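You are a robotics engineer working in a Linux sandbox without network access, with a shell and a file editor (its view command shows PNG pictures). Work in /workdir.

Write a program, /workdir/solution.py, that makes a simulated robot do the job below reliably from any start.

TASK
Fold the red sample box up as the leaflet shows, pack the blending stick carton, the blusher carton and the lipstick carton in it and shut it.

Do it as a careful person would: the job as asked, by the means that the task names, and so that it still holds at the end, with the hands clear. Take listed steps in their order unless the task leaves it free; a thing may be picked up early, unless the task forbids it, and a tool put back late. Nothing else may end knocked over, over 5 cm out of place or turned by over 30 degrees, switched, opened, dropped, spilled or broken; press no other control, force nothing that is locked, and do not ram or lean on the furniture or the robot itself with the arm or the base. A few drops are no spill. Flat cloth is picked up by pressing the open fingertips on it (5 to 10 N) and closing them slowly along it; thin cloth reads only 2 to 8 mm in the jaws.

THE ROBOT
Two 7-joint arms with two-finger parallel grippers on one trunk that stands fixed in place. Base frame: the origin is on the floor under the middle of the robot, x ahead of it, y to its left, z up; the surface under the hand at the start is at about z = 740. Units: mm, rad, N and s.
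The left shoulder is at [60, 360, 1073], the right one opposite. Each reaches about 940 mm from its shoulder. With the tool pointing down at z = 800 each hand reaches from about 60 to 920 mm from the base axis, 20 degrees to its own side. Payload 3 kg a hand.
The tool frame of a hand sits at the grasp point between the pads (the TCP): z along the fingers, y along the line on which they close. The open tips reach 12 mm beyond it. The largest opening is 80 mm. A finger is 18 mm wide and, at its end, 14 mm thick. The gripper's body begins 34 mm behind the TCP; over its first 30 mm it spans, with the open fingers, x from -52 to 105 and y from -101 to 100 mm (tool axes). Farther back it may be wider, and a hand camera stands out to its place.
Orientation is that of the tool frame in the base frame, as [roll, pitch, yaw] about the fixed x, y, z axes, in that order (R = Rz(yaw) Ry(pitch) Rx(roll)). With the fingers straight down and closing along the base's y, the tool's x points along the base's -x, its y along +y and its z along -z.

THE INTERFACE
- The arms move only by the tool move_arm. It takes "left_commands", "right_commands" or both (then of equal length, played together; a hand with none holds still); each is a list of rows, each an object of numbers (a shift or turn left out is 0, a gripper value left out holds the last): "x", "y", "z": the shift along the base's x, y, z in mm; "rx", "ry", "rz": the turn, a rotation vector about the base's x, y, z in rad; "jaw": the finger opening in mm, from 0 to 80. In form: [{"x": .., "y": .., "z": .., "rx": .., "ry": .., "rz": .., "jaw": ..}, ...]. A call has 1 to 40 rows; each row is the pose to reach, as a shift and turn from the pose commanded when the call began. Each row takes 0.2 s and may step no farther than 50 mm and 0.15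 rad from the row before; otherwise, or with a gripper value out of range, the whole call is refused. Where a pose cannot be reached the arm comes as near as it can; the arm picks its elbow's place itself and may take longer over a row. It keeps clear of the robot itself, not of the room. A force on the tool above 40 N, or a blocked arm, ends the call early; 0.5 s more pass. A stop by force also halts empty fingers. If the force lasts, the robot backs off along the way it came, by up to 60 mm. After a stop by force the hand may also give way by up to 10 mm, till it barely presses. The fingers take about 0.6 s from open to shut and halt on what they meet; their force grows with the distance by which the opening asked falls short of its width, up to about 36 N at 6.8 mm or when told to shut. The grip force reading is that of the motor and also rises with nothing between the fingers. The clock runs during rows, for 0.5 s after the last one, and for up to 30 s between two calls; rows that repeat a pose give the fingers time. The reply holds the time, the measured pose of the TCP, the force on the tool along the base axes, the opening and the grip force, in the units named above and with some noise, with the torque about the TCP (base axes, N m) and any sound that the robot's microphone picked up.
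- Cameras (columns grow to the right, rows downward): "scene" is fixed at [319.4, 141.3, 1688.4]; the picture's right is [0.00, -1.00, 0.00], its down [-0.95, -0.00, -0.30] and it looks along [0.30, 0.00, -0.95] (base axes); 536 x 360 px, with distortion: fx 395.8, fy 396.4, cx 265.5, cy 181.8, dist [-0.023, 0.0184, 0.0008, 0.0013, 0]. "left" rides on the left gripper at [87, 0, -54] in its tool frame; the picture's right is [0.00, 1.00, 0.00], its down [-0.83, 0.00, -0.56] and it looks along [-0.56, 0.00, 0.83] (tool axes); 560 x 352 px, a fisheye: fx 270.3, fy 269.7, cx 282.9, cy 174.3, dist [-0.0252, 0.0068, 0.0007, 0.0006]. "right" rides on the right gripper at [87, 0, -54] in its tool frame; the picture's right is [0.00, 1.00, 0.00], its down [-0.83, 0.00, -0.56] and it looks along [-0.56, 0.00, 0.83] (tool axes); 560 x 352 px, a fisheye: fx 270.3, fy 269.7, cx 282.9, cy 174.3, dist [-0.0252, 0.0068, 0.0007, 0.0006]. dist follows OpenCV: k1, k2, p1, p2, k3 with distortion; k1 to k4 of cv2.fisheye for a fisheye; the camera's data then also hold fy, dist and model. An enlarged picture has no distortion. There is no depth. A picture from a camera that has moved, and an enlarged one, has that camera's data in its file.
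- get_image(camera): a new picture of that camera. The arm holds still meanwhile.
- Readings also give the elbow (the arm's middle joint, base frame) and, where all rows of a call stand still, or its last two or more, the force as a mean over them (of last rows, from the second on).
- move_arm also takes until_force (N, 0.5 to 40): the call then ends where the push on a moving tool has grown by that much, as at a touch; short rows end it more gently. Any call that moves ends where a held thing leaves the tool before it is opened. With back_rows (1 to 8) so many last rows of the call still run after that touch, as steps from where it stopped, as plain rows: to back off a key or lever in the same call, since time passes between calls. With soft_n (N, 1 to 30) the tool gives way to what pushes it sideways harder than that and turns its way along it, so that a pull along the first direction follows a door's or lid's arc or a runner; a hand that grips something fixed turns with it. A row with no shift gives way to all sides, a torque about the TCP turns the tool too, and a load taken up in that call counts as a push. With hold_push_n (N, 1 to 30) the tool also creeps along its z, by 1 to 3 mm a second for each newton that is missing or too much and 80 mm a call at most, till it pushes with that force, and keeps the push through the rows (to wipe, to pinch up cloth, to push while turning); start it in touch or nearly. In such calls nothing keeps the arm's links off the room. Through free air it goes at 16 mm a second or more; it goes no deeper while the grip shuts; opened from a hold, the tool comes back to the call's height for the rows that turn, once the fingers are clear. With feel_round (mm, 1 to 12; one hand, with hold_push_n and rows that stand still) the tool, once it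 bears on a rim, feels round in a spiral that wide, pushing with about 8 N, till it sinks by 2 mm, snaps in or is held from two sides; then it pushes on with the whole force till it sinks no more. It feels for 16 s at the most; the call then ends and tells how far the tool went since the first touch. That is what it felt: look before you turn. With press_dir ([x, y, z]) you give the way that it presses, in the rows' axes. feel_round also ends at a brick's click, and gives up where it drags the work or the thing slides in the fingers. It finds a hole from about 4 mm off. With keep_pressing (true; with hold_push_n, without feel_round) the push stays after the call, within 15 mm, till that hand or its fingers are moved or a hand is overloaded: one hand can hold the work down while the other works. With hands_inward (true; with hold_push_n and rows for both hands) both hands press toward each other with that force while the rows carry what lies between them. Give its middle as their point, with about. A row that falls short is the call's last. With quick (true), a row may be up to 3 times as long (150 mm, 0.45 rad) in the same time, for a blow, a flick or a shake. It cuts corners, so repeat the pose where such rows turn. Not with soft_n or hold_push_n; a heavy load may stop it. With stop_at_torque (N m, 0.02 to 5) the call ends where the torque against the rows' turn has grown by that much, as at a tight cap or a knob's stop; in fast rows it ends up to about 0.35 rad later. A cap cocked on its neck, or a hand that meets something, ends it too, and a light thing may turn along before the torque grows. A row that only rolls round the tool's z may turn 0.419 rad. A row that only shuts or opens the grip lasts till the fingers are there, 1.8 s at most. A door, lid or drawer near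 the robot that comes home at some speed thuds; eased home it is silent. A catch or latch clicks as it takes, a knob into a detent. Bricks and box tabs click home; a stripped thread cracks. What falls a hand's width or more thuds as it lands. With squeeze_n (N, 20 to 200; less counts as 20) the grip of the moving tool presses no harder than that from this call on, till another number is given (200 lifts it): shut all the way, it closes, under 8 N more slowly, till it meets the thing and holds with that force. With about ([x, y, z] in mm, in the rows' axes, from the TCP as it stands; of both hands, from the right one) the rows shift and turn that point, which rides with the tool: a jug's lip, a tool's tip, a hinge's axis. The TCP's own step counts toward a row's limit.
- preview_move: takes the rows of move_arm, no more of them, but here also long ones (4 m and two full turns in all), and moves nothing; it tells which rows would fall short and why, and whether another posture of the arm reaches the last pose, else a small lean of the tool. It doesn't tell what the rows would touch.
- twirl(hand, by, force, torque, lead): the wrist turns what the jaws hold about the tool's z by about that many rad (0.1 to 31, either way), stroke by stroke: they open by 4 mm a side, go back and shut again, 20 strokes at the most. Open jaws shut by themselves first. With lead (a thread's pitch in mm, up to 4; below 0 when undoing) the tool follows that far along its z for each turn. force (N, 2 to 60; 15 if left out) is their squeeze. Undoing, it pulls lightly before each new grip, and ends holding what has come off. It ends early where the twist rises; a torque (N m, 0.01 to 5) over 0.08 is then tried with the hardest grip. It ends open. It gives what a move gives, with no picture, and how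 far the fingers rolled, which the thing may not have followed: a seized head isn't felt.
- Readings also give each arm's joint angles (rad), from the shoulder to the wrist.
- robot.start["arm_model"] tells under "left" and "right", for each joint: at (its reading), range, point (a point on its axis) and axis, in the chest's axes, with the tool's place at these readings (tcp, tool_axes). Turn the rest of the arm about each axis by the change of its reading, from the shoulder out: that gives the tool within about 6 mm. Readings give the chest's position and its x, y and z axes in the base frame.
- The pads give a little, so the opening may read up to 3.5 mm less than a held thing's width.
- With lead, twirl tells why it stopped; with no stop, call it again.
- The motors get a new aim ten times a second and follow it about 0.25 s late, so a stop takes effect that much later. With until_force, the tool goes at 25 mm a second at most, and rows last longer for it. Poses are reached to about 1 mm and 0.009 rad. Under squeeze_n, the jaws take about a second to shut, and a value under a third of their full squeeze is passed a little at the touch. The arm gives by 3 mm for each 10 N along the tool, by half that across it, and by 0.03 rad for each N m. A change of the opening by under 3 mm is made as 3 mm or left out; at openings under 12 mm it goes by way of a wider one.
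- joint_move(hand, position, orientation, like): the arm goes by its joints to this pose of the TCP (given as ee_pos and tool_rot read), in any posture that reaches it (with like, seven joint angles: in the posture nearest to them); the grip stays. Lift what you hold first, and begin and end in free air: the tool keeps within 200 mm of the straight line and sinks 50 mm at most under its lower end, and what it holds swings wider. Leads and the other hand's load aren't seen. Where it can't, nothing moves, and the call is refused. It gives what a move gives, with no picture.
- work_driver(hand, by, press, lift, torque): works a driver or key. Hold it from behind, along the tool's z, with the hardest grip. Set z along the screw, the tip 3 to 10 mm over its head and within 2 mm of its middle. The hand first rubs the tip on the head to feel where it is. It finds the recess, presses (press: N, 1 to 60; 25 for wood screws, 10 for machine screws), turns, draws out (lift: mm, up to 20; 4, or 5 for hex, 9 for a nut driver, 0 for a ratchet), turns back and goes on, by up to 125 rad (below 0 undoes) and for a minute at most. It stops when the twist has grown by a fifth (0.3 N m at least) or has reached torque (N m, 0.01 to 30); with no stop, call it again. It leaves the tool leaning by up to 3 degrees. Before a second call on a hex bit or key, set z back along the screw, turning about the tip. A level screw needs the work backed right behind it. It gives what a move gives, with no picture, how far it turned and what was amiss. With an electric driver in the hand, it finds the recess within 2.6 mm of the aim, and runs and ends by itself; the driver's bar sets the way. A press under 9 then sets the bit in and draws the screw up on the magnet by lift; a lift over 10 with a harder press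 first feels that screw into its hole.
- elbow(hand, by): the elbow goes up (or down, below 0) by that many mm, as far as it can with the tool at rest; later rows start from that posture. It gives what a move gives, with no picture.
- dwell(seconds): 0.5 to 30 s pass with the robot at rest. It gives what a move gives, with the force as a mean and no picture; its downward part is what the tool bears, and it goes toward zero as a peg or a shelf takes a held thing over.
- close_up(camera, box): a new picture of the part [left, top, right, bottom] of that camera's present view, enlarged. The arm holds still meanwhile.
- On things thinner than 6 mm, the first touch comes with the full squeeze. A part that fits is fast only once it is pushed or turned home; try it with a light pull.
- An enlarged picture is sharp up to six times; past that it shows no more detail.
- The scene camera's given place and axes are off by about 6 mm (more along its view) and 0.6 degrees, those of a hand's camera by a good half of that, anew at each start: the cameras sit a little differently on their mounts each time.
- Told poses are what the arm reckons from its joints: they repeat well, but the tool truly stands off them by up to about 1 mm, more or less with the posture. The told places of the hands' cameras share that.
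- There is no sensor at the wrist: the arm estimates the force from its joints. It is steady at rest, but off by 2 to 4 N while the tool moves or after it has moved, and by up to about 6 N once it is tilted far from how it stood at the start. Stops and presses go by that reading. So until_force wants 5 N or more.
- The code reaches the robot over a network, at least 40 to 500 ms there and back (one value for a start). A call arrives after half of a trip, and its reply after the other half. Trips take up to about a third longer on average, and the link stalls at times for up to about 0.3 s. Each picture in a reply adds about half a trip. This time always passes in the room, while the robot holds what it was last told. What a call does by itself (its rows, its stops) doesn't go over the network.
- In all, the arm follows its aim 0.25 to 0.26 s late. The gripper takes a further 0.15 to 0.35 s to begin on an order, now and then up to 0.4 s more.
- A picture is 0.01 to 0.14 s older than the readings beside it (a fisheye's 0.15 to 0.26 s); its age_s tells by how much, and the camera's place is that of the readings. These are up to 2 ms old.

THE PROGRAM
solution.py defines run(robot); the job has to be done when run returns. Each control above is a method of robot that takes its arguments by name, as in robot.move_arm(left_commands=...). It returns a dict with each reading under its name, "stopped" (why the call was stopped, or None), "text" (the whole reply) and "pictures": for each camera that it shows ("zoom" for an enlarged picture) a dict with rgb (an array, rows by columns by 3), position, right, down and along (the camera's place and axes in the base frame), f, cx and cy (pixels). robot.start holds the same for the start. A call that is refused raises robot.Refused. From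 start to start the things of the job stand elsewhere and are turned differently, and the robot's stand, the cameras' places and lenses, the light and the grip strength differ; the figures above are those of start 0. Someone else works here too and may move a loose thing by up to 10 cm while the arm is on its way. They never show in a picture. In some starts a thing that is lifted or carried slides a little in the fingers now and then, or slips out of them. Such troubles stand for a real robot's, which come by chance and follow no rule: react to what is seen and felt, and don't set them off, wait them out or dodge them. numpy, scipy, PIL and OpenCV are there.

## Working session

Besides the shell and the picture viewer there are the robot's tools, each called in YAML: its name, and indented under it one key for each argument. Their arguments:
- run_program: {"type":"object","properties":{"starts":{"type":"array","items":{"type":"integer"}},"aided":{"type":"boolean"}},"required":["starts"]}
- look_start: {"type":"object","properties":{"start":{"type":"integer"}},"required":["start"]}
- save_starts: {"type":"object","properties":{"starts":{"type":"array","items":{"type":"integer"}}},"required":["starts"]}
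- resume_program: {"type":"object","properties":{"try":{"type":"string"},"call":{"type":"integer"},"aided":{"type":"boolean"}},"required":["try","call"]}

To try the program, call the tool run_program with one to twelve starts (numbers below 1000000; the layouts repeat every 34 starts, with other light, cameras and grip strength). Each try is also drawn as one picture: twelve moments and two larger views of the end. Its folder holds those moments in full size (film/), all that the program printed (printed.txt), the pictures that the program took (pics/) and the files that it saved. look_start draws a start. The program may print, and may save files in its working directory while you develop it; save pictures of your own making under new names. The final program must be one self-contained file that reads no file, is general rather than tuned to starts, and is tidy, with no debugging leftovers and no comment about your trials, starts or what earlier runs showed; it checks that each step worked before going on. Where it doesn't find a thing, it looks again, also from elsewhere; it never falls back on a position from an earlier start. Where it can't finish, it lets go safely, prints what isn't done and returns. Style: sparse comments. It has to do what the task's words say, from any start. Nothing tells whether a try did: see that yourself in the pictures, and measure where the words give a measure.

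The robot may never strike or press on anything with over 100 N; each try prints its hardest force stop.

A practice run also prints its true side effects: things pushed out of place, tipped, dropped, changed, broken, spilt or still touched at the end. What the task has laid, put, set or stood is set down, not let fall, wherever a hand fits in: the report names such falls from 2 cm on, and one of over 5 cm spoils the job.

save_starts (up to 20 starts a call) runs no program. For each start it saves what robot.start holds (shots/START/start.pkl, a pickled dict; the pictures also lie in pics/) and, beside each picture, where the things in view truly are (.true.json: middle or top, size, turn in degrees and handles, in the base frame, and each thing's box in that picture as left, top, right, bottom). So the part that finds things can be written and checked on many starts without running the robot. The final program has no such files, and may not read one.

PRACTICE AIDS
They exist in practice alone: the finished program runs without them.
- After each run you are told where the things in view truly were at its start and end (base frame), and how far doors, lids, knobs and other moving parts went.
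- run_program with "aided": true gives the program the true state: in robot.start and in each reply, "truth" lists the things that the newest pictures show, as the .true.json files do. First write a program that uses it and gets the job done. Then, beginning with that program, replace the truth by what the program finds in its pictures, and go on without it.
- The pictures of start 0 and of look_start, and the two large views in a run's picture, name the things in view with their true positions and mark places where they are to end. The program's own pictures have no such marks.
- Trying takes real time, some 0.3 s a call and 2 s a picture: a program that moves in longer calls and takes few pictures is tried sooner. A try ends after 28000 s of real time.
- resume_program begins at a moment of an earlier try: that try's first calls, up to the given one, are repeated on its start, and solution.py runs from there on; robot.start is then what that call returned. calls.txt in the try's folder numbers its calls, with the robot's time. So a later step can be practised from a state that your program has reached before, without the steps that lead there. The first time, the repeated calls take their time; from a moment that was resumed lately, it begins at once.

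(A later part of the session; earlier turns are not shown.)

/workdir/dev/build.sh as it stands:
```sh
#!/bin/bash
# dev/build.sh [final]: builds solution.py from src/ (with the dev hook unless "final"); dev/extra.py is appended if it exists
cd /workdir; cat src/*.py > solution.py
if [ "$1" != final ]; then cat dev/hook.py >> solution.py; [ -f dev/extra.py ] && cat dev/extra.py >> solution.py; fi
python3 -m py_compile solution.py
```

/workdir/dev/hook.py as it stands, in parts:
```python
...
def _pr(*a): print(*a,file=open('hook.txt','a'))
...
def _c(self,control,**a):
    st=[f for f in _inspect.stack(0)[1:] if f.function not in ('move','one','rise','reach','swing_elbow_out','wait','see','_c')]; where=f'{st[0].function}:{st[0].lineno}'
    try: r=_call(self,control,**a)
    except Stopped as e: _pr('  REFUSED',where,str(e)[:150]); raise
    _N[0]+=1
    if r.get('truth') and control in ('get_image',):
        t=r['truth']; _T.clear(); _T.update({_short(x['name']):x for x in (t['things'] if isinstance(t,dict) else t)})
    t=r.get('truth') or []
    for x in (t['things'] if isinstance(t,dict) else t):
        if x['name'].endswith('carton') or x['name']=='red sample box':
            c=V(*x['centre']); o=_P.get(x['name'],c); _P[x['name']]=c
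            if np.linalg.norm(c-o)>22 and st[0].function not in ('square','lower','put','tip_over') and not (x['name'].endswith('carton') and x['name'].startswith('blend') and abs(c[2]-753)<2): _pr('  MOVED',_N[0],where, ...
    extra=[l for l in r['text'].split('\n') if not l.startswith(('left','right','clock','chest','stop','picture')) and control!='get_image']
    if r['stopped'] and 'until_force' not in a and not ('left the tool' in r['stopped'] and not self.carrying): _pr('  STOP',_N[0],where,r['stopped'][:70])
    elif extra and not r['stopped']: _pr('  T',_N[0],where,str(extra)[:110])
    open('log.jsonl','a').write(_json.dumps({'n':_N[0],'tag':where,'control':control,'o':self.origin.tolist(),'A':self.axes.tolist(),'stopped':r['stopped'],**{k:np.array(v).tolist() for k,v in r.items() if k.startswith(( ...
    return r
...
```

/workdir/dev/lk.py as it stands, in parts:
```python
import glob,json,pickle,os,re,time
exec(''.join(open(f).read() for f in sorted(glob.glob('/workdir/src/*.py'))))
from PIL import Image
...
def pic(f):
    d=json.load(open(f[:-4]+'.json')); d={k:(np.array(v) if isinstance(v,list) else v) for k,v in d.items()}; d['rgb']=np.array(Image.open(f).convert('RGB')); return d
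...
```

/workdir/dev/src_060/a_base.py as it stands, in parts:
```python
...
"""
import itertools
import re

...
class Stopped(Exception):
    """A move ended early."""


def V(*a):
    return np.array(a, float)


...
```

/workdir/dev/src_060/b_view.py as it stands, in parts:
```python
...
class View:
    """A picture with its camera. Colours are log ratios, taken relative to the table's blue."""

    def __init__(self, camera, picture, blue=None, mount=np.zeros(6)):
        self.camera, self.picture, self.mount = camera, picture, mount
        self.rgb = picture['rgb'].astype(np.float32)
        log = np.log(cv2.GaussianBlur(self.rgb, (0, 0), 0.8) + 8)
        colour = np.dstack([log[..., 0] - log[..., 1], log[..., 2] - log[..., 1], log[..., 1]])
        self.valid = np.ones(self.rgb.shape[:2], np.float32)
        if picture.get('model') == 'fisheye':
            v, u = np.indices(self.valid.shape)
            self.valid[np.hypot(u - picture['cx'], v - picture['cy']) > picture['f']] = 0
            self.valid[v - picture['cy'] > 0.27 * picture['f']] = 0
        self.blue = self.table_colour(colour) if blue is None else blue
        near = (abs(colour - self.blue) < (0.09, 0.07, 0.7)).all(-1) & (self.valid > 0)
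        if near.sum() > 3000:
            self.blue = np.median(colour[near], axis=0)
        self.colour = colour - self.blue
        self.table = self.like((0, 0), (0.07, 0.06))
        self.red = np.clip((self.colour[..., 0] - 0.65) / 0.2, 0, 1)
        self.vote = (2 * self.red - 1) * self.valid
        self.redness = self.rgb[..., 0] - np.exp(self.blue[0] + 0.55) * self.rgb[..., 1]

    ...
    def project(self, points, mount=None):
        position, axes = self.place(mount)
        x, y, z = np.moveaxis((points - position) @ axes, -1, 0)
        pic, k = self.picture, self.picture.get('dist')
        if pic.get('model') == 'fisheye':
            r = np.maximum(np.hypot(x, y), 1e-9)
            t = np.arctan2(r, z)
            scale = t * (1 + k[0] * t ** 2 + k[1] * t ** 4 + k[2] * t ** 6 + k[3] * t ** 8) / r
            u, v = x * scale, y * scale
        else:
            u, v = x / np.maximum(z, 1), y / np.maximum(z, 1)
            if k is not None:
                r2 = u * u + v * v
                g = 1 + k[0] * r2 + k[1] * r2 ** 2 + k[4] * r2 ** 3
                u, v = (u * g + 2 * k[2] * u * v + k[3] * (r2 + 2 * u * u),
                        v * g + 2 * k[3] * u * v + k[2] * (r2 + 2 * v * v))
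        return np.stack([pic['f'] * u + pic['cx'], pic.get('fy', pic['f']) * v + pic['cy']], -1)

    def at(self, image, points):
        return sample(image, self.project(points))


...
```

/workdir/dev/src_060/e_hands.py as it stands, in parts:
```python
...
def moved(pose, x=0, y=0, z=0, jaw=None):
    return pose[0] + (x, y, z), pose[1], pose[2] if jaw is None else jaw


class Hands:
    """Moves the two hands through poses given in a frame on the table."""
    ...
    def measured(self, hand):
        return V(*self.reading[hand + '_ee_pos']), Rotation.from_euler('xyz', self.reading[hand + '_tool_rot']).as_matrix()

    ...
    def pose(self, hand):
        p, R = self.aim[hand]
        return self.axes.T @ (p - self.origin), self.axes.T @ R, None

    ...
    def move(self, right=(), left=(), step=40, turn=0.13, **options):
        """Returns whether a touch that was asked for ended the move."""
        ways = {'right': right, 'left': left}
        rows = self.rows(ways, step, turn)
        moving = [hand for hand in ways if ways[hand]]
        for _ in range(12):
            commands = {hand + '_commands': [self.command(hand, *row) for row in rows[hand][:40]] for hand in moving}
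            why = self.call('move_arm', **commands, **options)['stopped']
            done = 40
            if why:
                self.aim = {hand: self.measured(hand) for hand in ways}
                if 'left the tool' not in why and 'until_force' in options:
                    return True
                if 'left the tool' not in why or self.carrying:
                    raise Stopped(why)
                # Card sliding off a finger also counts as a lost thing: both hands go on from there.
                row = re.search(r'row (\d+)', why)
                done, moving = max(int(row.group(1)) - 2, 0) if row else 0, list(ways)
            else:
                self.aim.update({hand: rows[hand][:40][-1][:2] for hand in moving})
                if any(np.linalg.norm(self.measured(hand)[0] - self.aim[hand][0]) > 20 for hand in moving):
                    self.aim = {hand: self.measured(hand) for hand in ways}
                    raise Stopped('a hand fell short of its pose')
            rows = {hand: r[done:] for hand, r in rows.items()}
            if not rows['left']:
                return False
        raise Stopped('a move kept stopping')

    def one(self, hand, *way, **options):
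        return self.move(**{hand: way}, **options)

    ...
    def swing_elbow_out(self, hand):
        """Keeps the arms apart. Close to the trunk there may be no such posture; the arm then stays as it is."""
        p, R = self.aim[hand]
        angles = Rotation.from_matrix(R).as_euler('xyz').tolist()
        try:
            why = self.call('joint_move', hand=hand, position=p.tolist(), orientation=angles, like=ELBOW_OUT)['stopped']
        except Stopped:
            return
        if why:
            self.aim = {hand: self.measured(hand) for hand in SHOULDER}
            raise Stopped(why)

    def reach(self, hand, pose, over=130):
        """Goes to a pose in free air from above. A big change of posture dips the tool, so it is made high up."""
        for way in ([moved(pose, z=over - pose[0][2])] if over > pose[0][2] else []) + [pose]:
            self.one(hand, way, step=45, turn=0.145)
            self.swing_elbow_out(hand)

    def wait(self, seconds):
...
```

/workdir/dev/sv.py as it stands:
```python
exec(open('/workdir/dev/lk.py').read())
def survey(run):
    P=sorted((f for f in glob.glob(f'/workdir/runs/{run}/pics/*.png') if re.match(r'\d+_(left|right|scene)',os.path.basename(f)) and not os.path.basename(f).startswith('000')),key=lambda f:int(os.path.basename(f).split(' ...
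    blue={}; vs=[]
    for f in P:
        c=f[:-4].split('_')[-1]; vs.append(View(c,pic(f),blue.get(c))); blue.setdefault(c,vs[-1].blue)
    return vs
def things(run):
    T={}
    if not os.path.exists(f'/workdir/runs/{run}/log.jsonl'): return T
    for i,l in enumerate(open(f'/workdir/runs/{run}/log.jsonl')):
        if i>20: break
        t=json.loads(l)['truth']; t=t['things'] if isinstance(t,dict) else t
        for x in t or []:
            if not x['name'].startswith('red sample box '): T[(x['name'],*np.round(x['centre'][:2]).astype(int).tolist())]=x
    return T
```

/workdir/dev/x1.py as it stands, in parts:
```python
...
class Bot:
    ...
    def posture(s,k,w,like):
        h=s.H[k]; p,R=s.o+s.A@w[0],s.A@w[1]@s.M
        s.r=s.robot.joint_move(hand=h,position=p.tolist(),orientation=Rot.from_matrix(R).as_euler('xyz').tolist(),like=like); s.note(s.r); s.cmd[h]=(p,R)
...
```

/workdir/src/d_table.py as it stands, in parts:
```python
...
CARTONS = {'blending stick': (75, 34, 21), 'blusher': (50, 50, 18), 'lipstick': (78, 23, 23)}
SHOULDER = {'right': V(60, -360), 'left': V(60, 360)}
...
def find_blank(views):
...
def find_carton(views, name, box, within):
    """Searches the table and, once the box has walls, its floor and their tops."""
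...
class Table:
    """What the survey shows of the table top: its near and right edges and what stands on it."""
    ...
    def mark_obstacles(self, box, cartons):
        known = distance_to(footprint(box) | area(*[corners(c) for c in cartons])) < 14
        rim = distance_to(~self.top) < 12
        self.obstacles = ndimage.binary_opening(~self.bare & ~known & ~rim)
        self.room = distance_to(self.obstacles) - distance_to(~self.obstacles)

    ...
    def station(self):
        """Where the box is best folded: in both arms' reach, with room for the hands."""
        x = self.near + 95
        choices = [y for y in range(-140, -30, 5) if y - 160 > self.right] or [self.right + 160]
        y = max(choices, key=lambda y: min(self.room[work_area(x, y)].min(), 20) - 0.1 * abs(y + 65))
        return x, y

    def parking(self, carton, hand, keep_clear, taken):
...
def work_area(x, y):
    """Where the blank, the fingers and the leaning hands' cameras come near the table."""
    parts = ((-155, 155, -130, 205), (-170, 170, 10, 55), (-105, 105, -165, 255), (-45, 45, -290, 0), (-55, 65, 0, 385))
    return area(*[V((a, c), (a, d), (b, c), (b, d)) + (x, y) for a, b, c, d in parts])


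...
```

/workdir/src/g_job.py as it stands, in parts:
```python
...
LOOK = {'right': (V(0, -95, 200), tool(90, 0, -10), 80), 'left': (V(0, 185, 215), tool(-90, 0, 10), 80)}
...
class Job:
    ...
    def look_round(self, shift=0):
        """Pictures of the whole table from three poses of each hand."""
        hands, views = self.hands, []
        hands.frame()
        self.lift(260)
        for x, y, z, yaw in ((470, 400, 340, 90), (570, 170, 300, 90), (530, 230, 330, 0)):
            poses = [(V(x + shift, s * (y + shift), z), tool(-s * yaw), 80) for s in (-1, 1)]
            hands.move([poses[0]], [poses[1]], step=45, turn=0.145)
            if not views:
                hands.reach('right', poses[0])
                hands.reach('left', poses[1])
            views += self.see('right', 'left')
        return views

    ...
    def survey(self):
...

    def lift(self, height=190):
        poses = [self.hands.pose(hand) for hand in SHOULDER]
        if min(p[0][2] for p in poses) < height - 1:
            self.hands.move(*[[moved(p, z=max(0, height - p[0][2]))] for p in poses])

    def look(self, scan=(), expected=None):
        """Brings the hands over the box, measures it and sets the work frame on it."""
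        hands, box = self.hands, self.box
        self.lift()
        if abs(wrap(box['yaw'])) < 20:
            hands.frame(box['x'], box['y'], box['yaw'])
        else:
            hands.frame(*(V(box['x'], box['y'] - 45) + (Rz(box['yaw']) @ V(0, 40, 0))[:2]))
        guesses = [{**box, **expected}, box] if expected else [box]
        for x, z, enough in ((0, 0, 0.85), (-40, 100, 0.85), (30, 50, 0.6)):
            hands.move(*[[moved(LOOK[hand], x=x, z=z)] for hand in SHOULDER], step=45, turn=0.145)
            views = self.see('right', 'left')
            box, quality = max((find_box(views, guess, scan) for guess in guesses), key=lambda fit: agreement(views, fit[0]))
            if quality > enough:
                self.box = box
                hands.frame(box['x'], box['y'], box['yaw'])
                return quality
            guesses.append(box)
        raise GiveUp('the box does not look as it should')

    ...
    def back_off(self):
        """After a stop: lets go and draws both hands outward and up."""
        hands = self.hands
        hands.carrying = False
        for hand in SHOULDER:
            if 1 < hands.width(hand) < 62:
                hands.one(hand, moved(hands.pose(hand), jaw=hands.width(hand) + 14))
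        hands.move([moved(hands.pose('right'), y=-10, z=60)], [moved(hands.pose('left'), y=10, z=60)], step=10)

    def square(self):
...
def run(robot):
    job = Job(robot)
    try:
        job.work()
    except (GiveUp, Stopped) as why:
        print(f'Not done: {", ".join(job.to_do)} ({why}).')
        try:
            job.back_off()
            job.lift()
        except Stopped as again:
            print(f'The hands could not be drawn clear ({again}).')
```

```bash
cd /workdir && python3 - <<'E'
def sub(p,a,b):
    p='/workdir/src/'+p; t=open(p).read(); assert t.count(a)==1,(p,a); open(p,'w').write(t.replace(a,b))
sub('a_base.py','''    """A move ended early."""
''','''    """A move ended early."""


class FellShort(Stopped):
    """The arm could not follow a move in the posture that it had."""
''')
sub('a_base.py','import itertools\n','import contextlib\nimport itertools\n')
# only the hand cameras are used
sub('b_view.py','''    """A picture with its camera. Colours''','''    """A hand camera's picture. Colours''')
sub('b_view.py','''        self.valid = np.ones(self.rgb.shape[:2], np.float32)
        if picture.get('model') == 'fisheye':
            v, u = np.indices(self.valid.shape)
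            self.valid[np.hypot(u - picture['cx'], v - picture['cy']) > picture['f']] = 0
            self.valid[v - picture['cy'] > 0.27 * picture['f']] = 0
''','''        v, u = np.indices(self.rgb.shape[:2])
        u, v = (u - picture['cx']) / picture['f'], (v - picture['cy']) / picture['f']
        self.valid = np.float32((np.hypot(u, v) <= 1) & (v <= 0.27))
''')
t=open('/workdir/src/b_view.py').read()
a=t[t.index("        pic, k = self.picture, self.picture.get('dist')"):t.index("    def at(self, image, points)")]
sub('b_view.py',a,'''        pic, k = self.picture, self.picture['dist']
        r = np.maximum(np.hypot(x, y), 1e-9)
        t = np.arctan2(r, z)
        scale = t * (1 + k[0] * t ** 2 + k[1] * t ** 4 + k[2] * t ** 6 + k[3] * t ** 8) / r
        return np.stack([pic['f'] * x * scale + pic['cx'], pic['fy'] * y * scale + pic['cy']], -1)

''')
sub('e_hands.py',"raise Stopped('a hand fell short of its pose')","raise FellShort('a hand fell short of its pose')")
sub('e_hands.py','''    def reach(self, hand, pose, over=130):''','''    def travel(self, *ways):
        """A fast move high over the table. An arm that has wound itself up gets a fresh posture and goes on."""
        try:
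            self.move(*ways, step=45, turn=0.145)
        except FellShort:
            for hand in SHOULDER:
                self.swing_elbow_out(hand)
            self.move(*ways, step=45, turn=0.145)

    def lift(self, height=190):
        """Raises both hands; a wrist that is close to its shoulder also goes ahead, to pass the robot's body."""
        poses = {hand: self.pose(hand) for hand in SHOULDER}
        if min(pose[0][2] for pose in poses.values()) < height - 1:
            ahead = {hand: 400 - np.linalg.norm((p - 210 * R[:, 2])[:2] - SHOULDER[hand]) for hand, (p, R) in self.aim.items()}
            self.move(*[[moved(pose, x=max(0, ahead[hand]), z=max(0, height - pose[0][2]))] for hand, pose in poses.items()])

    def reach(self, hand, pose, over=130):''')
sub('g_job.py','''    def lift(self, height=190):
        poses = [self.hands.pose(hand) for hand in SHOULDER]
        if min(p[0][2] for p in poses) < height - 1:
            self.hands.move(*[[moved(p, z=max(0, height - p[0][2]))] for p in poses])

''','')
sub('g_job.py','self.lift(260)','hands.lift(260)')
sub('g_job.py','''        self.lift()
        if abs(wrap''','''        hands.lift()
        if abs(wrap''')
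sub('g_job.py','''        self.lift()
        self.hands.one(other''','''        self.hands.lift()
        self.hands.one(other''')
sub('g_job.py','job.lift()','job.hands.lift()')
sub('g_job.py','hands.move([poses[0]], [poses[1]], step=45, turn=0.145)','hands.travel([poses[0]], [poses[1]])')
sub('g_job.py','hands.move(*[[moved(LOOK[hand], x=x, z=z)] for hand in SHOULDER], step=45, turn=0.145)','hands.travel(*[[moved(LOOK[hand], x=x, z=z)] for hand in SHOULDER])')
sub('g_job.py','''        hands.move([moved(hands.pose('right'), y=-10, z=60)], [moved(hands.pose('left'), y=10, z=60)], step=10)
''','''        with contextlib.suppress(FellShort):
            hands.move([moved(hands.pose('right'), y=-10, z=60)], [moved(hands.pose('left'), y=10, z=60)], step=10)
''')
sub('d_table.py','''        y = max(choices, key=lambda y: min(self.room[work_area(x, y)].min(), 20) - 0.1 * abs(y + 65))
        return x, y
''','''
        def merit(y):
            cramped = max(0, 467 - np.linalg.norm((x, y) - SHOULDER['right']))
            return min(self.room[work_area(x, y)].min(), 20) - 0.1 * abs(y + 65) - cramped

        return x, max(choices, key=merit)
''')
E
sed -i "s/'move','one','rise','reach','swing_elbow_out'/'move','one','rise','reach','travel','swing_elbow_out'/; s/not l.startswith(('left','right','clock','chest','stop','picture'))/('out of reach' in l or not l.startswith(('left','right','clock','chest','stop','picture')))/; s/str(extra)\[:110\]/str(extra)[:170]/" dev/hook.py
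cat > dev/extra.py <<'E'

_station=Table.station
def _st(self):
    x,y=_station(self); _pr('STATION',x,y,self.right)
    return x,(y if self.room[work_area(x,y)].min()<5 else max(-140,self.right+160))
Table.station=_st
E
dev/build.sh && python3 -m pyflakes solution.py 2>/dev/null | head; grep -n "lift(" src/*.py; cat > /tmp/t.py <<'E'
exec(open('/workdir/dev/sv.py').read())
for run in ('056_start58','060_start3424','060_start3420','055_start16'):
    vs=survey(run)[1:]
    box=find_blank(vs); tb=Table(vs); C=[find_carton(vs,n,box,tb.top) for n in CARTONS]; tb.mark_obstacles(box,C); print(run,round(box['x'],1),round(box['y'],1),tb.station())
E
python3 /tmp/t.py
```

```text
src/e_hands.py:140:    def lift(self, height=190):
src/f_fold.py:26:    def lift(angles, floor, below):
src/f_fold.py:44:            lift((3, 7, 12, 17, 22, 26), -2, 0)
src/f_fold.py:45:        if lift(angles, floor, below):
src/g_job.py:32:        hands.lift(260)
src/g_job.py:65:        hands.lift()
src/g_job.py:223:        self.hands.lift()
src/g_job.py:391:            job.hands.lift()
056_start58 552.0 -76.8 (np.float64(432.5), -65)
060_start3424 551.4 -76.6 (np.float64(429.5), -65)
060_start3420 598.6 -59.4 (np.float64(480.5), -125)
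055_start16 531.9 -33.4 (np.float64(429.5), -75)
```

run_program:
  starts: [3424,16,33,31]
  aided: true

```text
start 3424: the program ran to its end; ended at 1306 s after 702 calls; force stops 1, the hardest at 40 N; side effects: none; picture: runs/064_start3424/film.png
truly, at the start (base frame, mm): red sample box middle [552.0, -77.0, 741.0], turned 139.0 degrees; blending stick carton middle [397.0, 124.0, 750.0], turned -147.0 degrees; red sample box inside top [551.0, -78.0, 743.0], turned 139.0 degrees; blusher carton middle [628.0, -266.0, 749.0], turned 110.0 degrees; lipstick carton middle [657.0, -391.0, 751.0], turned -64.0 degrees; red sample box right front ear middle [520.0, 58.0, 741.0], turned to -0.0 degrees (shut 90.0, open 0.0); red sample box right side middle [467.0, -2.0, 741.0], turned to 0.0 degrees (shut 90.0, open 0.0); red sample box right back ear middle [416.0, -61.0, 741.0], turned to 0.0 degrees (shut 90.0, open 0.0); red sample box front wall middle [604.0, -18.0, 741.0], turned to -0.0 degrees (shut 90.0, open 0.0); red sample box wall top middle [620.0, 1.0, 741.0], turned to -0.0 degrees (shut 90.0, open 0.0); red sample box inner wall middle [636.0, 19.0, 741.0], turned to 0.0 degrees (shut 90.0, open 0.0); red sample box back wall middle [500.0, -136.0, 741.0], turned to -0.0 degrees (shut 90.0, open 0.0); red sample box right lid wing middle [374.0, -125.0, 741.0], turned to 0.0 degrees (shut 90.0, open 0.0); red sample box lid middle [452.0, -191.0, 741.0], turned to -0.0 degrees (shut 90.0, open 0.0); red sample box left lid wing middle [528.0, -260.0, 741.0], turned to 0.0 degrees (shut 90.0, open 0.0); red sample box left front ear middle [690.0, -91.0, 741.0], turned to -0.0 degrees (shut 90.0, open 0.0)
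truly, at the end (base frame, mm): red sample box middle [430.0, -70.0, 741.0], turned -1.0 degrees; red sample box inside top [430.0, -69.0, 743.0], turned -1.0 degrees; red sample box wall top middle [429.0, -124.0, 785.0], turned to 79.7 degrees (shut 90.0, open 0.0); red sample box lid flap middle [429.0, -116.0, 767.0], turned to 86.5 degrees (shut 90.0, open 0.0); red sample box front wall middle [429.0, -127.0, 763.0], turned to 89.4 degrees (shut 90.0, open 0.0); red sample box inner wall middle [429.0, -120.0, 765.0], turned to 99.2 degrees (shut 90.0, open 0.0); red sample box lid middle [430.0, -63.0, 785.0], turned to 92.9 degrees (shut 90.0, open 0.0); red sample box left side middle [339.0, -69.0, 763.0], turned to 89.4 degrees (shut 90.0, open 0.0); red sample box right side middle [522.0, -72.0, 763.0], turned to 89.4 degrees (shut 90.0, open 0.0); red sample box back wall middle [431.0, -13.0, 763.0], turned to 87.0 degrees (shut 90.0, open 0.0); gold applicator head middle [507.0, 294.0, 762.0], turned -78.0 degrees; gold applicator head middle [588.0, 297.0, 762.0], turned -96.0 degrees; gold applicator head middle [505.0, 358.0, 762.0], turned -91.0 degrees; gold applicator head middle [592.0, 359.0, 762.0], turned -100.0 degrees; red cap middle [465.0, 453.0, 752.0], turned 0.0 degrees; red cap middle [519.0, 452.0, 752.0], turned 0.0 degrees
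truly, parts that move: red sample box right front ear turns from 90 (shut) to 0 (open) degrees: -0 at the start, -27.9 to 157 on the way, 89.5 at the end; red sample box right side turns from 90 (shut) to 0 (open) degrees: 0 at the start, 0 to 146 on the way, 89.4 at the end; red sample box right back ear turns from 90 (shut) to 0 (open) degrees: 0 at the start, -27.8 to 155.4 on the way, 89.3 at the end; red sample box front wall turns from 90 (shut) to 0 (open) degrees: -0 at the start, -0.1 to 90.9 on the way, 89.4 at the end; red sample box wall top turns from 90 (shut) to 0 (open) degrees: -0 at the start, -0 to 98.7 on the way, 79.7 at the end; red sample box inner wall turns from 90 (shut) to 0 (open) degrees: 0 at the start, 0 to 108.8 on the way, 99.2 at the end; red sample box back wall turns from 90 (shut) to 0 (open) degrees: -0 at the start, -2.2 to 90.6 on the way, 87 at the end; red sample box right lid wing turns from 90 (shut) to 0 (open) degrees: 0 at the start, 0 to 158.9 on the way, 94.3 at the end

start 16: the program ran to its end; ended at 714 s after 455 calls; force stops 1, the hardest at 41 N; side effects: sample box left side is still touched; picture: runs/064_start16/film.png
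truly, at the start (base frame, mm): red sample box middle [532.0, -33.0, 741.0], turned -62.0 degrees; blending stick carton middle [488.0, 232.0, 750.0], turned 156.0 degrees; red sample box inside top [533.0, -32.0, 743.0], turned -62.0 degrees; blusher carton middle [541.0, -341.0, 749.0], turned -108.0 degrees; lipstick carton middle [613.0, -233.0, 751.0], turned 166.0 degrees; red sample box left back ear middle [548.0, 103.0, 741.0], turned to 0.0 degrees (shut 90.0, open 0.0); red sample box left lid wing middle [620.0, 129.0, 741.0], turned to 0.0 degrees (shut 90.0, open 0.0); red sample box left side middle [479.0, 67.0, 741.0], turned to 0.0 degrees (shut 90.0, open 0.0); gold applicator head middle [507.0, 344.0, 762.0], turned -78.0 degrees; gold applicator head middle [588.0, 347.0, 762.0], turned -96.0 degrees; red sample box left front ear middle [408.0, 30.0, 741.0], turned to -0.0 degrees (shut 90.0, open 0.0); red sample box back wall middle [601.0, 3.0, 741.0], turned to -0.0 degrees (shut 90.0, open 0.0); red sample box lid middle [666.0, 37.0, 741.0], turned to -0.0 degrees (shut 90.0, open 0.0); gold applicator head middle [505.0, 408.0, 762.0], turned -91.0 degrees; gold applicator head middle [592.0, 409.0, 762.0], turned -100.0 degrees; red sample box lid flap middle [727.0, 69.0, 741.0], turned to 0.0 degrees (shut 90.0, open 0.0)
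truly, at the end (base frame, mm): red sample box middle [499.0, -252.0, 992.0], turned -2.0 degrees; blending stick carton middle [537.0, 236.0, 750.0], turned 90.0 degrees; red sample box inside top [499.0, -250.0, 994.0], turned -2.0 degrees; blusher carton middle [541.0, -341.0, 749.0], turned -108.0 degrees; lipstick carton middle [627.0, -253.0, 751.0], turned -90.0 degrees; red sample box left side middle [410.0, -247.0, 1019.0], turned to 91.7 degrees (shut 90.0, open 0.0); red sample box left back ear middle [435.0, -195.0, 1013.0], turned to 89.8 degrees (shut 90.0, open 0.0); red sample box wall top middle [500.0, -302.0, 1039.0], turned to 80.0 degrees (shut 90.0, open 0.0); red sample box inner wall middle [499.0, -300.0, 1018.0], turned to 98.9 degrees (shut 90.0, open 0.0); red sample box front wall middle [499.0, -307.0, 1017.0], turned to 89.4 degrees (shut 90.0, open 0.0); red sample box back wall middle [501.0, -173.0, 987.0], turned to -0.4 degrees (shut 90.0, open 0.0); red sample box right back ear middle [569.0, -198.0, 1007.0], turned to 88.3 degrees (shut 90.0, open 0.0); red sample box lid flap middle [505.0, -32.0, 977.0], turned to 0.6 degrees (shut 90.0, open 0.0); red sample box right side middle [592.0, -253.0, 1009.0], turned to 88.6 degrees (shut 90.0, open 0.0); red sample box left lid wing middle [419.0, -95.0, 1002.0], turned to 95.7 degrees (shut 90.0, open 0.0); red sample box lid middle [503.0, -101.0, 982.0], turned to -0.2 degrees (shut 90.0, open 0.0)
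truly, parts that move: red sample box left back ear turns from 90 (shut) to 0 (open) degrees: 0 at the start, -31.9 to 158 on the way, 89.8 at the end; red sample box left lid wing turns from 90 (shut) to 0 (open) degrees: 0 at the start, 0 to 161.1 on the way, 95.7 at the end; red sample box left side turns from 90 (shut) to 0 (open) degrees: 0 at the start, -0.4 to 147.5 on the way, 91.7 at the end; red sample box left front ear turns from 90 (shut) to 0 (open) degrees: -0 at the start, -32 to 157.6 on the way, 89.6 at the end; red sample box back wall turns from 90 (shut) to 0 (open) degrees: -0 at the start, -0.6 to 0.8 on the way, -0.4 at the end; red sample box lid turns from 90 (shut) to 0 (open) degrees: -0 at the start, -0.8 to 0.1 on the way, -0.2 at the end; red sample box lid flap turns from 90 (shut) to 0 (open) degrees: 0 at the start, -0.1 to 0.8 on the way, 0.6 at the end; red sample box right side turns from 90 (shut) to 0 (open) degrees: 0 at the start, 0 to 144.5 on the way, 88.6 at the end
Not done: fold the box, pack the cartons, shut the box (the box does not look as it should).

start 33: the program ran to its end; ended at 1179 s after 661 calls; force stops 0; side effects: none; picture: runs/064_start33/film.png
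truly, at the start (base frame, mm): red sample box middle [502.0, -24.0, 741.0], turned -67.0 degrees; blending stick carton middle [408.0, 162.0, 750.0], turned 93.0 degrees; red sample box inside top [504.0, -23.0, 743.0], turned -67.0 degrees; blusher carton middle [483.0, -261.0, 749.0], turned 132.0 degrees; lipstick carton middle [601.0, -210.0, 751.0], turned 44.0 degrees; red sample box left lid wing middle [605.0, 130.0, 741.0], turned to 0.0 degrees (shut 90.0, open 0.0); red sample box left back ear middle [531.0, 110.0, 741.0], turned to 0.0 degrees (shut 90.0, open 0.0); red sample box left side middle [459.0, 80.0, 741.0], turned to 0.0 degrees (shut 90.0, open 0.0); red sample box lid middle [642.0, 34.0, 741.0], turned to -0.0 degrees (shut 90.0, open 0.0); red sample box back wall middle [575.0, 6.0, 741.0], turned to -0.0 degrees (shut 90.0, open 0.0); red sample box lid flap middle [705.0, 61.0, 741.0], turned to 0.0 degrees (shut 90.0, open 0.0); gold applicator head middle [588.0, 397.0, 762.0], turned -96.0 degrees; gold applicator head middle [507.0, 394.0, 762.0], turned -78.0 degrees; red sample box left front ear middle [385.0, 49.0, 741.0], turned to -0.0 degrees (shut 90.0, open 0.0); gold applicator head middle [592.0, 459.0, 762.0], turned -100.0 degrees; red sample box right front ear middle [472.0, -159.0, 741.0], turned to -0.0 degrees (shut 90.0, open 0.0)
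truly, at the end (base frame, mm): red sample box middle [434.0, -143.0, 741.0], turned -2.0 degrees; red sample box inside top [434.0, -141.0, 743.0], turned -2.0 degrees; red sample box wall top middle [432.0, -196.0, 785.0], turned to 80.4 degrees (shut 90.0, open 0.0); red sample box lid flap middle [432.0, -188.0, 766.0], turned to 85.9 degrees (shut 90.0, open 0.0); red sample box front wall middle [432.0, -199.0, 763.0], turned to 89.4 degrees (shut 90.0, open 0.0); red sample box inner wall middle [432.0, -192.0, 765.0], turned to 98.6 degrees (shut 90.0, open 0.0); red sample box lid middle [434.0, -135.0, 784.0], turned to 93.5 degrees (shut 90.0, open 0.0); red sample box left lid wing middle [348.0, -135.0, 768.0], turned to 95.8 degrees (shut 90.0, open 0.0); red sample box left side middle [342.0, -140.0, 763.0], turned to 89.4 degrees (shut 90.0, open 0.0); red sample box right side middle [525.0, -146.0, 763.0], turned to 89.4 degrees (shut 90.0, open 0.0); red sample box back wall middle [435.0, -85.0, 763.0], turned to 87.1 degrees (shut 90.0, open 0.0); gold applicator head middle [507.0, 394.0, 762.0], turned -78.0 degrees; gold applicator head middle [588.0, 397.0, 762.0], turned -96.0 degrees
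truly, parts that move: red sample box left lid wing turns from 90 (shut) to 0 (open) degrees: 0 at the start, 0 to 161.2 on the way, 95.8 at the end; red sample box left back ear turns from 90 (shut) to 0 (open) degrees: 0 at the start, -43 to 154.2 on the way, 89.3 at the end; red sample box left side turns from 90 (shut) to 0 (open) degrees: 0 at the start, -0.2 to 150.2 on the way, 89.4 at the end; red sample box lid turns from 90 (shut) to 0 (open) degrees: -0 at the start, -1.5 to 93.5 on the way, 93.5 at the end; red sample box back wall turns from 90 (shut) to 0 (open) degrees: -0 at the start, -1.8 to 90.6 on the way, 87.1 at the end; red sample box lid flap turns from 90 (shut) to 0 (open) degrees: 0 at the start, -0.1 to 109 on the way, 85.9 at the end; red sample box left front ear turns from 90 (shut) to 0 (open) degrees: -0 at the start, -43.1 to 161.1 on the way, 89.5 at the end; red sample box right front ear turns from 90 (shut) to 0 (open) degrees: -0 at the start, -24.2 to 155.8 on the way, 89.5 at the end

start 31: the program ran to its end; ended at 1331 s after 701 calls; force stops 0; side effects: none; picture: runs/064_start31/film.png
truly, at the start (base frame, mm): red sample box middle [619.0, 35.0, 741.0], turned 118.0 degrees; blending stick carton middle [421.0, 293.0, 750.0], turned -84.0 degrees; red sample box inside top [618.0, 35.0, 743.0], turned 118.0 degrees; blusher carton middle [467.0, -283.0, 749.0], turned 7.0 degrees; lipstick carton middle [644.0, -215.0, 751.0], turned -168.0 degrees; red sample box right front ear middle [637.0, 173.0, 741.0], turned to -0.0 degrees (shut 90.0, open 0.0); red sample box right side middle [566.0, 135.0, 741.0], turned to 0.0 degrees (shut 90.0, open 0.0); red sample box front wall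 middle [689.0, 72.0, 741.0], turned to -0.0 degrees (shut 90.0, open 0.0); red sample box wall top middle [711.0, 84.0, 741.0], turned to -0.0 degrees (shut 90.0, open 0.0); red sample box left lid wing middle [532.0, -127.0, 741.0], turned to 0.0 degrees (shut 90.0, open 0.0); red sample box inner wall middle [732.0, 95.0, 741.0], turned to 0.0 degrees (shut 90.0, open 0.0); red sample box right back ear middle [498.0, 99.0, 741.0], turned to 0.0 degrees (shut 90.0, open 0.0); red sample box left back ear middle [604.0, -101.0, 741.0], turned to 0.0 degrees (shut 90.0, open 0.0); gold applicator head middle [588.0, 397.0, 762.0], turned -96.0 degrees; red sample box back wall middle [550.0, -1.0, 741.0], turned to -0.0 degrees (shut 90.0, open 0.0); gold applicator head middle [507.0, 394.0, 762.0], turned -78.0 degrees
truly, at the end (base frame, mm): red sample box middle [431.0, -147.0, 741.0], turned -1.0 degrees; red sample box inside top [431.0, -145.0, 743.0], turned -1.0 degrees; red sample box wall top middle [430.0, -200.0, 785.0], turned to 80.6 degrees (shut 90.0, open 0.0); red sample box lid flap middle [430.0, -192.0, 766.0], turned to 86.1 degrees (shut 90.0, open 0.0); red sample box front wall middle [430.0, -203.0, 763.0], turned to 89.4 degrees (shut 90.0, open 0.0); red sample box inner wall middle [430.0, -196.0, 764.0], turned to 98.3 degrees (shut 90.0, open 0.0); red sample box lid middle [431.0, -140.0, 784.0], turned to 93.4 degrees (shut 90.0, open 0.0); red sample box left side middle [340.0, -144.0, 763.0], turned to 89.5 degrees (shut 90.0, open 0.0); red sample box right side middle [523.0, -149.0, 763.0], turned to 89.4 degrees (shut 90.0, open 0.0); red sample box back wall middle [433.0, -89.0, 763.0], turned to 87.1 degrees (shut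 90.0, open 0.0); gold applicator head middle [507.0, 394.0, 762.0], turned -78.0 degrees; gold applicator head middle [588.0, 397.0, 762.0], turned -96.0 degrees
truly, parts that move: red sample box right front ear turns from 90 (shut) to 0 (open) degrees: -0 at the start, -25.7 to 157.9 on the way, 89.5 at the end; red sample box right side turns from 90 (shut) to 0 (open) degrees: 0 at the start, 0 to 145.3 on the way, 89.4 at the end; red sample box front wall turns from 90 (shut) to 0 (open) degrees: -0 at the start, -0.1 to 90.8 on the way, 89.4 at the end; red sample box wall top turns from 90 (shut) to 0 (open) degrees: -0 at the start, -0 to 98.2 on the way, 80.6 at the end; red sample box left lid wing turns from 90 (shut) to 0 (open) degrees: 0 at the start, -0.3 to 160.2 on the way, 95.2 at the end; red sample box inner wall turns from 90 (shut) to 0 (open) degrees: 0 at the start, 0 to 108.8 on the way, 98.3 at the end; red sample box right back ear turns from 90 (shut) to 0 (open) degrees: 0 at the start, -25.7 to 156.3 on the way, 89.3 at the end; red sample box left back ear turns from 90 (shut) to 0 (open) degrees: 0 at the start, -26.9 to 158.4 on the way, 89.3 at the end
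```

```bash
cd /workdir && tail -9 runs/064_start16/hook.txt; python3 dev/lg.py 064_start16 432 460 r,l box | cut -c1-190; for s in 3424 33 31; do echo == $s; grep -E "STOP|REFUSED|out of reach|JUMP|ERR" runs/064_start$s/hook.txt; done
```

```text
  REFUSED take_side:783 it found no way there; nothing moved
  STOP 437 take_side:783 stopped (right hand): the force on the tool passed its limit at 41 N (
  MOVED 439 back_off:1148 red sam [429, -138, 743] [-12, -9, 42]
  MOVED 440 lift:704 red sam [417, -147, 785] [6, 0, 80]
  MOVED 441 look:1128 red sam [423, -147, 865] [47, -92, 17]
  MOVED 445 look:1128 red sam [469, -240, 883] [-39, 1, 100]
  MOVED 449 look:1128 red sam [430, -239, 982] [67, -2, -52]
start_flap LOOK FAILED 452 {'ls': 92, 'lbe': 90, 'lfe': 90, 'wt': 80, 'iw': 99, 'fw': 89, 'rbe': 88, 'rfe': 90, 'rs': 89}
  MOVED 453 back_off:1148 red sam [498, -241, 932] [1, -11, 60]
432 722 t681 r(-5.9,-93.9,200.0) F(2,-3,0) w80.2 l(-10.2,222.4,68.0) F(1,-1,-0) w0.0 g24 box(0,0,2,-2)
433 723 t682 r(-6.0,-94.0,200.0) F(3,-2,1) w80.2 l(-10.5,222.4,21.6) F(1,0,-0) w0.0 g24 box(0,0,2,-2)
434 724 t684 r(-6.1,-93.9,200.1) F(3,-2,1) w80.2 l(-10.0,222.1,17.5) F(0,3,15) w0.0 g24 box(0,0,2,-2)
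435 783 t685 r(-93.1,21.0,129.1) F(3,-6,0) w39.9 l(-10.0,222.1,17.5) F(-0,3,16) w0.0 g24 box(0,0,2,-2)
436 783 t686 r(-92.7,20.9,76.5) F(2,-4,3) w39.9 l(-10.0,222.1,17.5) F(-0,3,16) w0.0 g24 box(0,0,2,-2)
437 783 t689 r(-50.5,2.0,49.4) F(2,-4,1) w53.6 l(-9.1,221.2,18.2) F(1,0,-1) w0.0 g24 box(6,-1,3,0) STOP
438 1146 t690 r(-49.8,2.8,49.1) F(3,-2,2) w67.3 l(-9.5,220.9,18.0) F(-0,-1,1) w0.0 g25 box(1,-2,3,-1)
439 1148 t693 r(-50.1,-8.1,109.6) F(3,-5,0) w67.6 l(-9.2,231.1,77.1) F(1,-2,-1) w0.0 g25 box(-11,-11,45,0)t13
440 704 t695 r(-44.5,-8.2,189.9) F(2,-2,0) w67.6 l(-8.3,231.0,188.9) F(-0,-0,-0) w0.0 g24 box(-5,-11,125,0)t13
441 1128 t697 r(1.1,-94.3,199.8) F(3,-6,0) w79.4 l(0.2,185.0,213.4) F(0,-0,0) w79.8 box(44,-102,142,-2)t5
442 1129 t698 r(0.7,-94.2,200.2) F(2,-4,1) w79.4 l(0.2,185.2,213.5) F(-0,-0,0) w79.8 box(44,-103,143,-2)t5
445 1128 t701 r(-39.0,-95.0,300.1) F(2,-3,-0) w79.4 l(-40.1,185.6,313.7) F(-1,0,-0) w79.8 box(5,-103,243,-2)t5
446 1129 t702 r(-39.0,-94.9,300.1) F(2,-3,-0) w79.4 l(-40.1,185.6,313.7) F(-1,0,-0) w79.8 box(5,-103,242,-2)t5
449 1128 t707 r(29.9,-94.5,250.3) F(3,-4,-0) w79.4 l(29.4,185.2,264.1) F(1,1,-2) w79.8 box(72,-103,190,-2)t6
450 1129 t708 r(29.6,-94.4,250.4) F(4,-3,-0) w79.4 l(29.3,185.2,264.2) F(1,1,-2) w79.8 box(73,-103,192,-2)t5
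453 1148 t714 r(30.7,-105.0,310.1) F(4,-2,1) w79.4 l(30.4,194.6,323.4) F(1,-0,-1) w79.8 box(74,-114,252,-2)t5
== 3424
  STOP 117 square:1175 stopped in row 24 (right hand): the force on the tool passed its limit
  REFUSED sweep_ear:803 it found no way there; nothing moved
  REFUSED sweep_ear:803 it found no way there; nothing moved
== 33
  REFUSED sweep_ear:803 it found no way there; nothing moved
  REFUSED take_side:783 it found no way there; nothing moved
  REFUSED take_side:783 it found no way there; nothing moved
  T 515 look:1128 ['right hand out of reach, approached as far as the arm can: row 1 (row 1: joint 5, 6 at its end (1 is at the shoulder); short by 10.0 mm and 0.035 rad)']
== 31
  REFUSED sweep_ear:803 it found no way there; nothing moved
  REFUSED take_side:783 it found no way there; nothing moved
  T 515 look:1128 ['right hand out of reach, approached as far as the arm can: row 1 (row 1: joint 5, 6 at its end (1 is at the shoulder); short by 20.0 mm and 0.052 rad)']
  REFUSED take_side:783 it found no way there; nothing moved
  T 555 look:1128 ['right hand out of reach, approached as far as the arm can: row 1 (row 1: joint 5, 6 at its end (1 is at the shoulder); short by 17.0 mm and 0.052 rad)']
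```

```bash
cd /workdir && grep -h "STOP.*square" runs/05[4-9]*/hook.txt runs/06*/hook.txt | wc -l; grep  "STOP.*square" runs/05[4-9]*/hook.txt runs/06*/hook.txt | cut -c1-120; python3 - <<'E'
import json,numpy as np,glob,re
for f in sorted(glob.glob('runs/05[4-9]*/hook.txt')+glob.glob('runs/06[24]*/hook.txt')):
    for n in re.findall(r'STOP (\d+) square',open(f).read()):
        n=int(n); r={}
        for l in open(f.replace('hook.txt','log.jsonl')):
            r={**r,**json.loads(l)}
            if n-1<=r['n']<=n:
                print(f[5:-9],r['n'],*[f"{h[0]}{np.round(r[h+'_ee_pos']).astype(int).tolist()} F{np.round(r[h+'_wrist_force']).astype(int).tolist()} el{np.round(r[h+'_elbow']).astype(int).tolist()}" for h in('right','left')],(r['stopped'] or '')[8:130])
E
```

```text
9
runs/054_start41/hook.txt:  STOP 77 square:1097 stopped in row 23 (right hand): the force on the tool passed its limit
runs/054_start59/hook.txt:  STOP 78 square:1097 stopped in row 24 (left hand): the force on the tool passed its limit 
runs/056_start31/hook.txt:  STOP 85 square:1126 stopped in row 3 (left hand): the force on the tool passed its limit a
runs/056_start32/hook.txt:  STOP 67 square:1126 stopped in row 6 (right hand): the force on the tool passed its limit 
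runs/056_start54/hook.txt:  STOP 68 square:1126 stopped in row 5 (right hand): the force on the tool passed its limit 
runs/056_start54/hook.txt:  STOP 85 square:1126 stopped in row 2 (right hand): the force on the tool passed its limit 
runs/057_start101/hook.txt:  STOP 142 square:1128 stopped in row 24 (right hand): the force on the tool passed its limit
runs/062_start33/hook.txt:  STOP 102 square:1167 stopped in row 2 (left hand): the force on the tool passed its limit a
runs/064_start3424/hook.txt:  STOP 117 square:1175 stopped in row 24 (right hand): the force on the tool passed its limi
054_start41 76 r[492, -155, 756] F[-1, -2, 9] el[311, -477, 1247] l[596, 31, 756] F[-2, 0, 6] el[365, 390, 1186] 
054_start41 77 r[575, -159, 757] F[-1, -1, 2] el[330, -480, 1213] l[490, 38, 756] F[-2, -1, 1] el[343, 393, 1233] in row 23 (right hand): the force on the tool passed its limit at 40 N (the readings are from after the stop); the command
054_start59 77 r[442, -130, 756] F[-2, -4, 9] el[308, -545, 1177] l[547, 56, 756] F[-1, 2, 6] el[353, 419, 1206] 
054_start59 78 r[528, -142, 757] F[-3, -3, 1] el[321, -537, 1160] l[437, 54, 756] F[1, 1, 0] el[333, 409, 1246] in row 24 (left hand): the force on the tool passed its limit at 40 N (the readings are from after the stop); the commande
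056_start31 84 r[501, -134, 757] F[-1, -4, 6] el[320, -465, 1240] l[396, 52, 756] F[-1, 0, 10] el[332, 421, 1243] 
056_start31 85 r[499, -136, 757] F[0, -2, 0] el[319, -469, 1240] l[397, 52, 756] F[-1, -1, 1] el[332, 421, 1243] in row 3 (left hand): the force on the tool passed its limit at 40 N (the readings are from after the stop); the commanded
056_start32 66 r[488, -137, 756] F[-4, -4, 8] el[317, -469, 1244] l[594, 48, 757] F[0, 2, 6] el[362, 403, 1190] 
056_start32 67 r[504, -146, 757] F[-3, -1, 0] el[317, -474, 1239] l[574, 55, 757] F[1, 0, -1] el[356, 409, 1202] in row 6 (right hand): the force on the tool passed its limit at 40 N (the readings are from after the stop); the commande
056_start54 67 r[452, -193, 756] F[-2, -1, 7] el[287, -492, 1267] l[558, -7, 756] F[-1, -1, 6] el[366, 377, 1185] 
056_start54 68 r[462, -200, 756] F[-1, 2, 0] el[286, -500, 1263] l[543, -3, 756] F[-1, 0, 5] el[363, 379, 1193] in row 5 (right hand): the force on the tool passed its limit at 40 N (the readings are from after the stop); the commande
056_start54 84 r[448, -193, 756] F[0, -1, 6] el[286, -494, 1267] l[552, -7, 756] F[0, 2, 7] el[365, 376, 1188] 
056_start54 85 r[448, -193, 756] F[0, 0, 2] el[286, -494, 1267] l[552, -6, 756] F[-1, 0, 3] el[365, 377, 1189] in row 2 (right hand): the force on the tool passed its limit at 40 N (the readings are from after the stop); the commande
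057_start101 141 r[403, -132, 756] F[-1, 0, 8] el[294, -578, 1142] l[508, 54, 757] F[-2, 2, 7] el[346, 419, 1220] 
057_start101 142 r[485, -140, 757] F[-2, 0, 1] el[306, -566, 1134] l[380, 49, 756] F[0, 1, 2] el[323, 392, 1264] in row 24 (right hand): the force on the tool passed its limit at 40 N (the readings are from after the stop); the command
062_start33 101 r[475, -178, 756] F[0, 1, 7] el[298, -487, 1257] l[476, 36, 757] F[-1, 2, 7] el[344, 403, 1229] 
062_start33 102 r[474, -179, 757] F[-2, 2, 0] el[298, -487, 1258] l[475, 36, 757] F[-1, 1, -2] el[343, 402, 1230] in row 2 (left hand): the force on the tool passed its limit at 40 N (the readings are from after the stop); the commanded
064_start3424 116 r[482, -141, 756] F[-2, -2, 9] el[314, -470, 1246] l[378, 45, 756] F[-1, 3, 6] el[328, 399, 1256] 
064_start3424 117 r[384, -142, 757] F[-1, -3, 2] el[295, -450, 1281] l[477, 51, 757] F[0, 0, -1] el[342, 419, 1227] in row 24 (right hand): the force on the tool passed its limit at 40 N (the readings are from after the stop); the command
```

```bash
cd /workdir && python3 - <<'E'
def sub(p,a,b):
    p='/workdir/src/'+p; t=open(p).read(); assert t.count(a)==1,(p,a); open(p,'w').write(t.replace(a,b))
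sub('e_hands.py','''        """Keeps the arms apart. Close to the trunk there may be no such posture; the arm then stays as it is."""''','''        """Keeps the arms apart. Returns whether it could: close to the trunk there may be no such posture."""''')
sub('e_hands.py','''        except Stopped:
            return
        if why:
            self.aim = {hand: self.measured(hand) for hand in SHOULDER}
            raise Stopped(why)
''','''        except Stopped:
            return False
        if why:
            self.aim = {hand: self.measured(hand) for hand in SHOULDER}
            raise Stopped(why)
        return True
''')
sub('e_hands.py','''        for way in ([moved(pose, z=over - pose[0][2])] if over > pose[0][2] else []) + [pose]:
            self.one(hand, way, step=45, turn=0.145)
            self.swing_elbow_out(hand)
''','''        swung = True
        for way in ([moved(pose, z=over - pose[0][2])] if over > pose[0][2] else []) + [pose]:
            self.one(hand, way, step=45, turn=0.145)
            swung = swung and self.swing_elbow_out(hand)
''')
E
dev/build.sh
```

```text
(no output)
```

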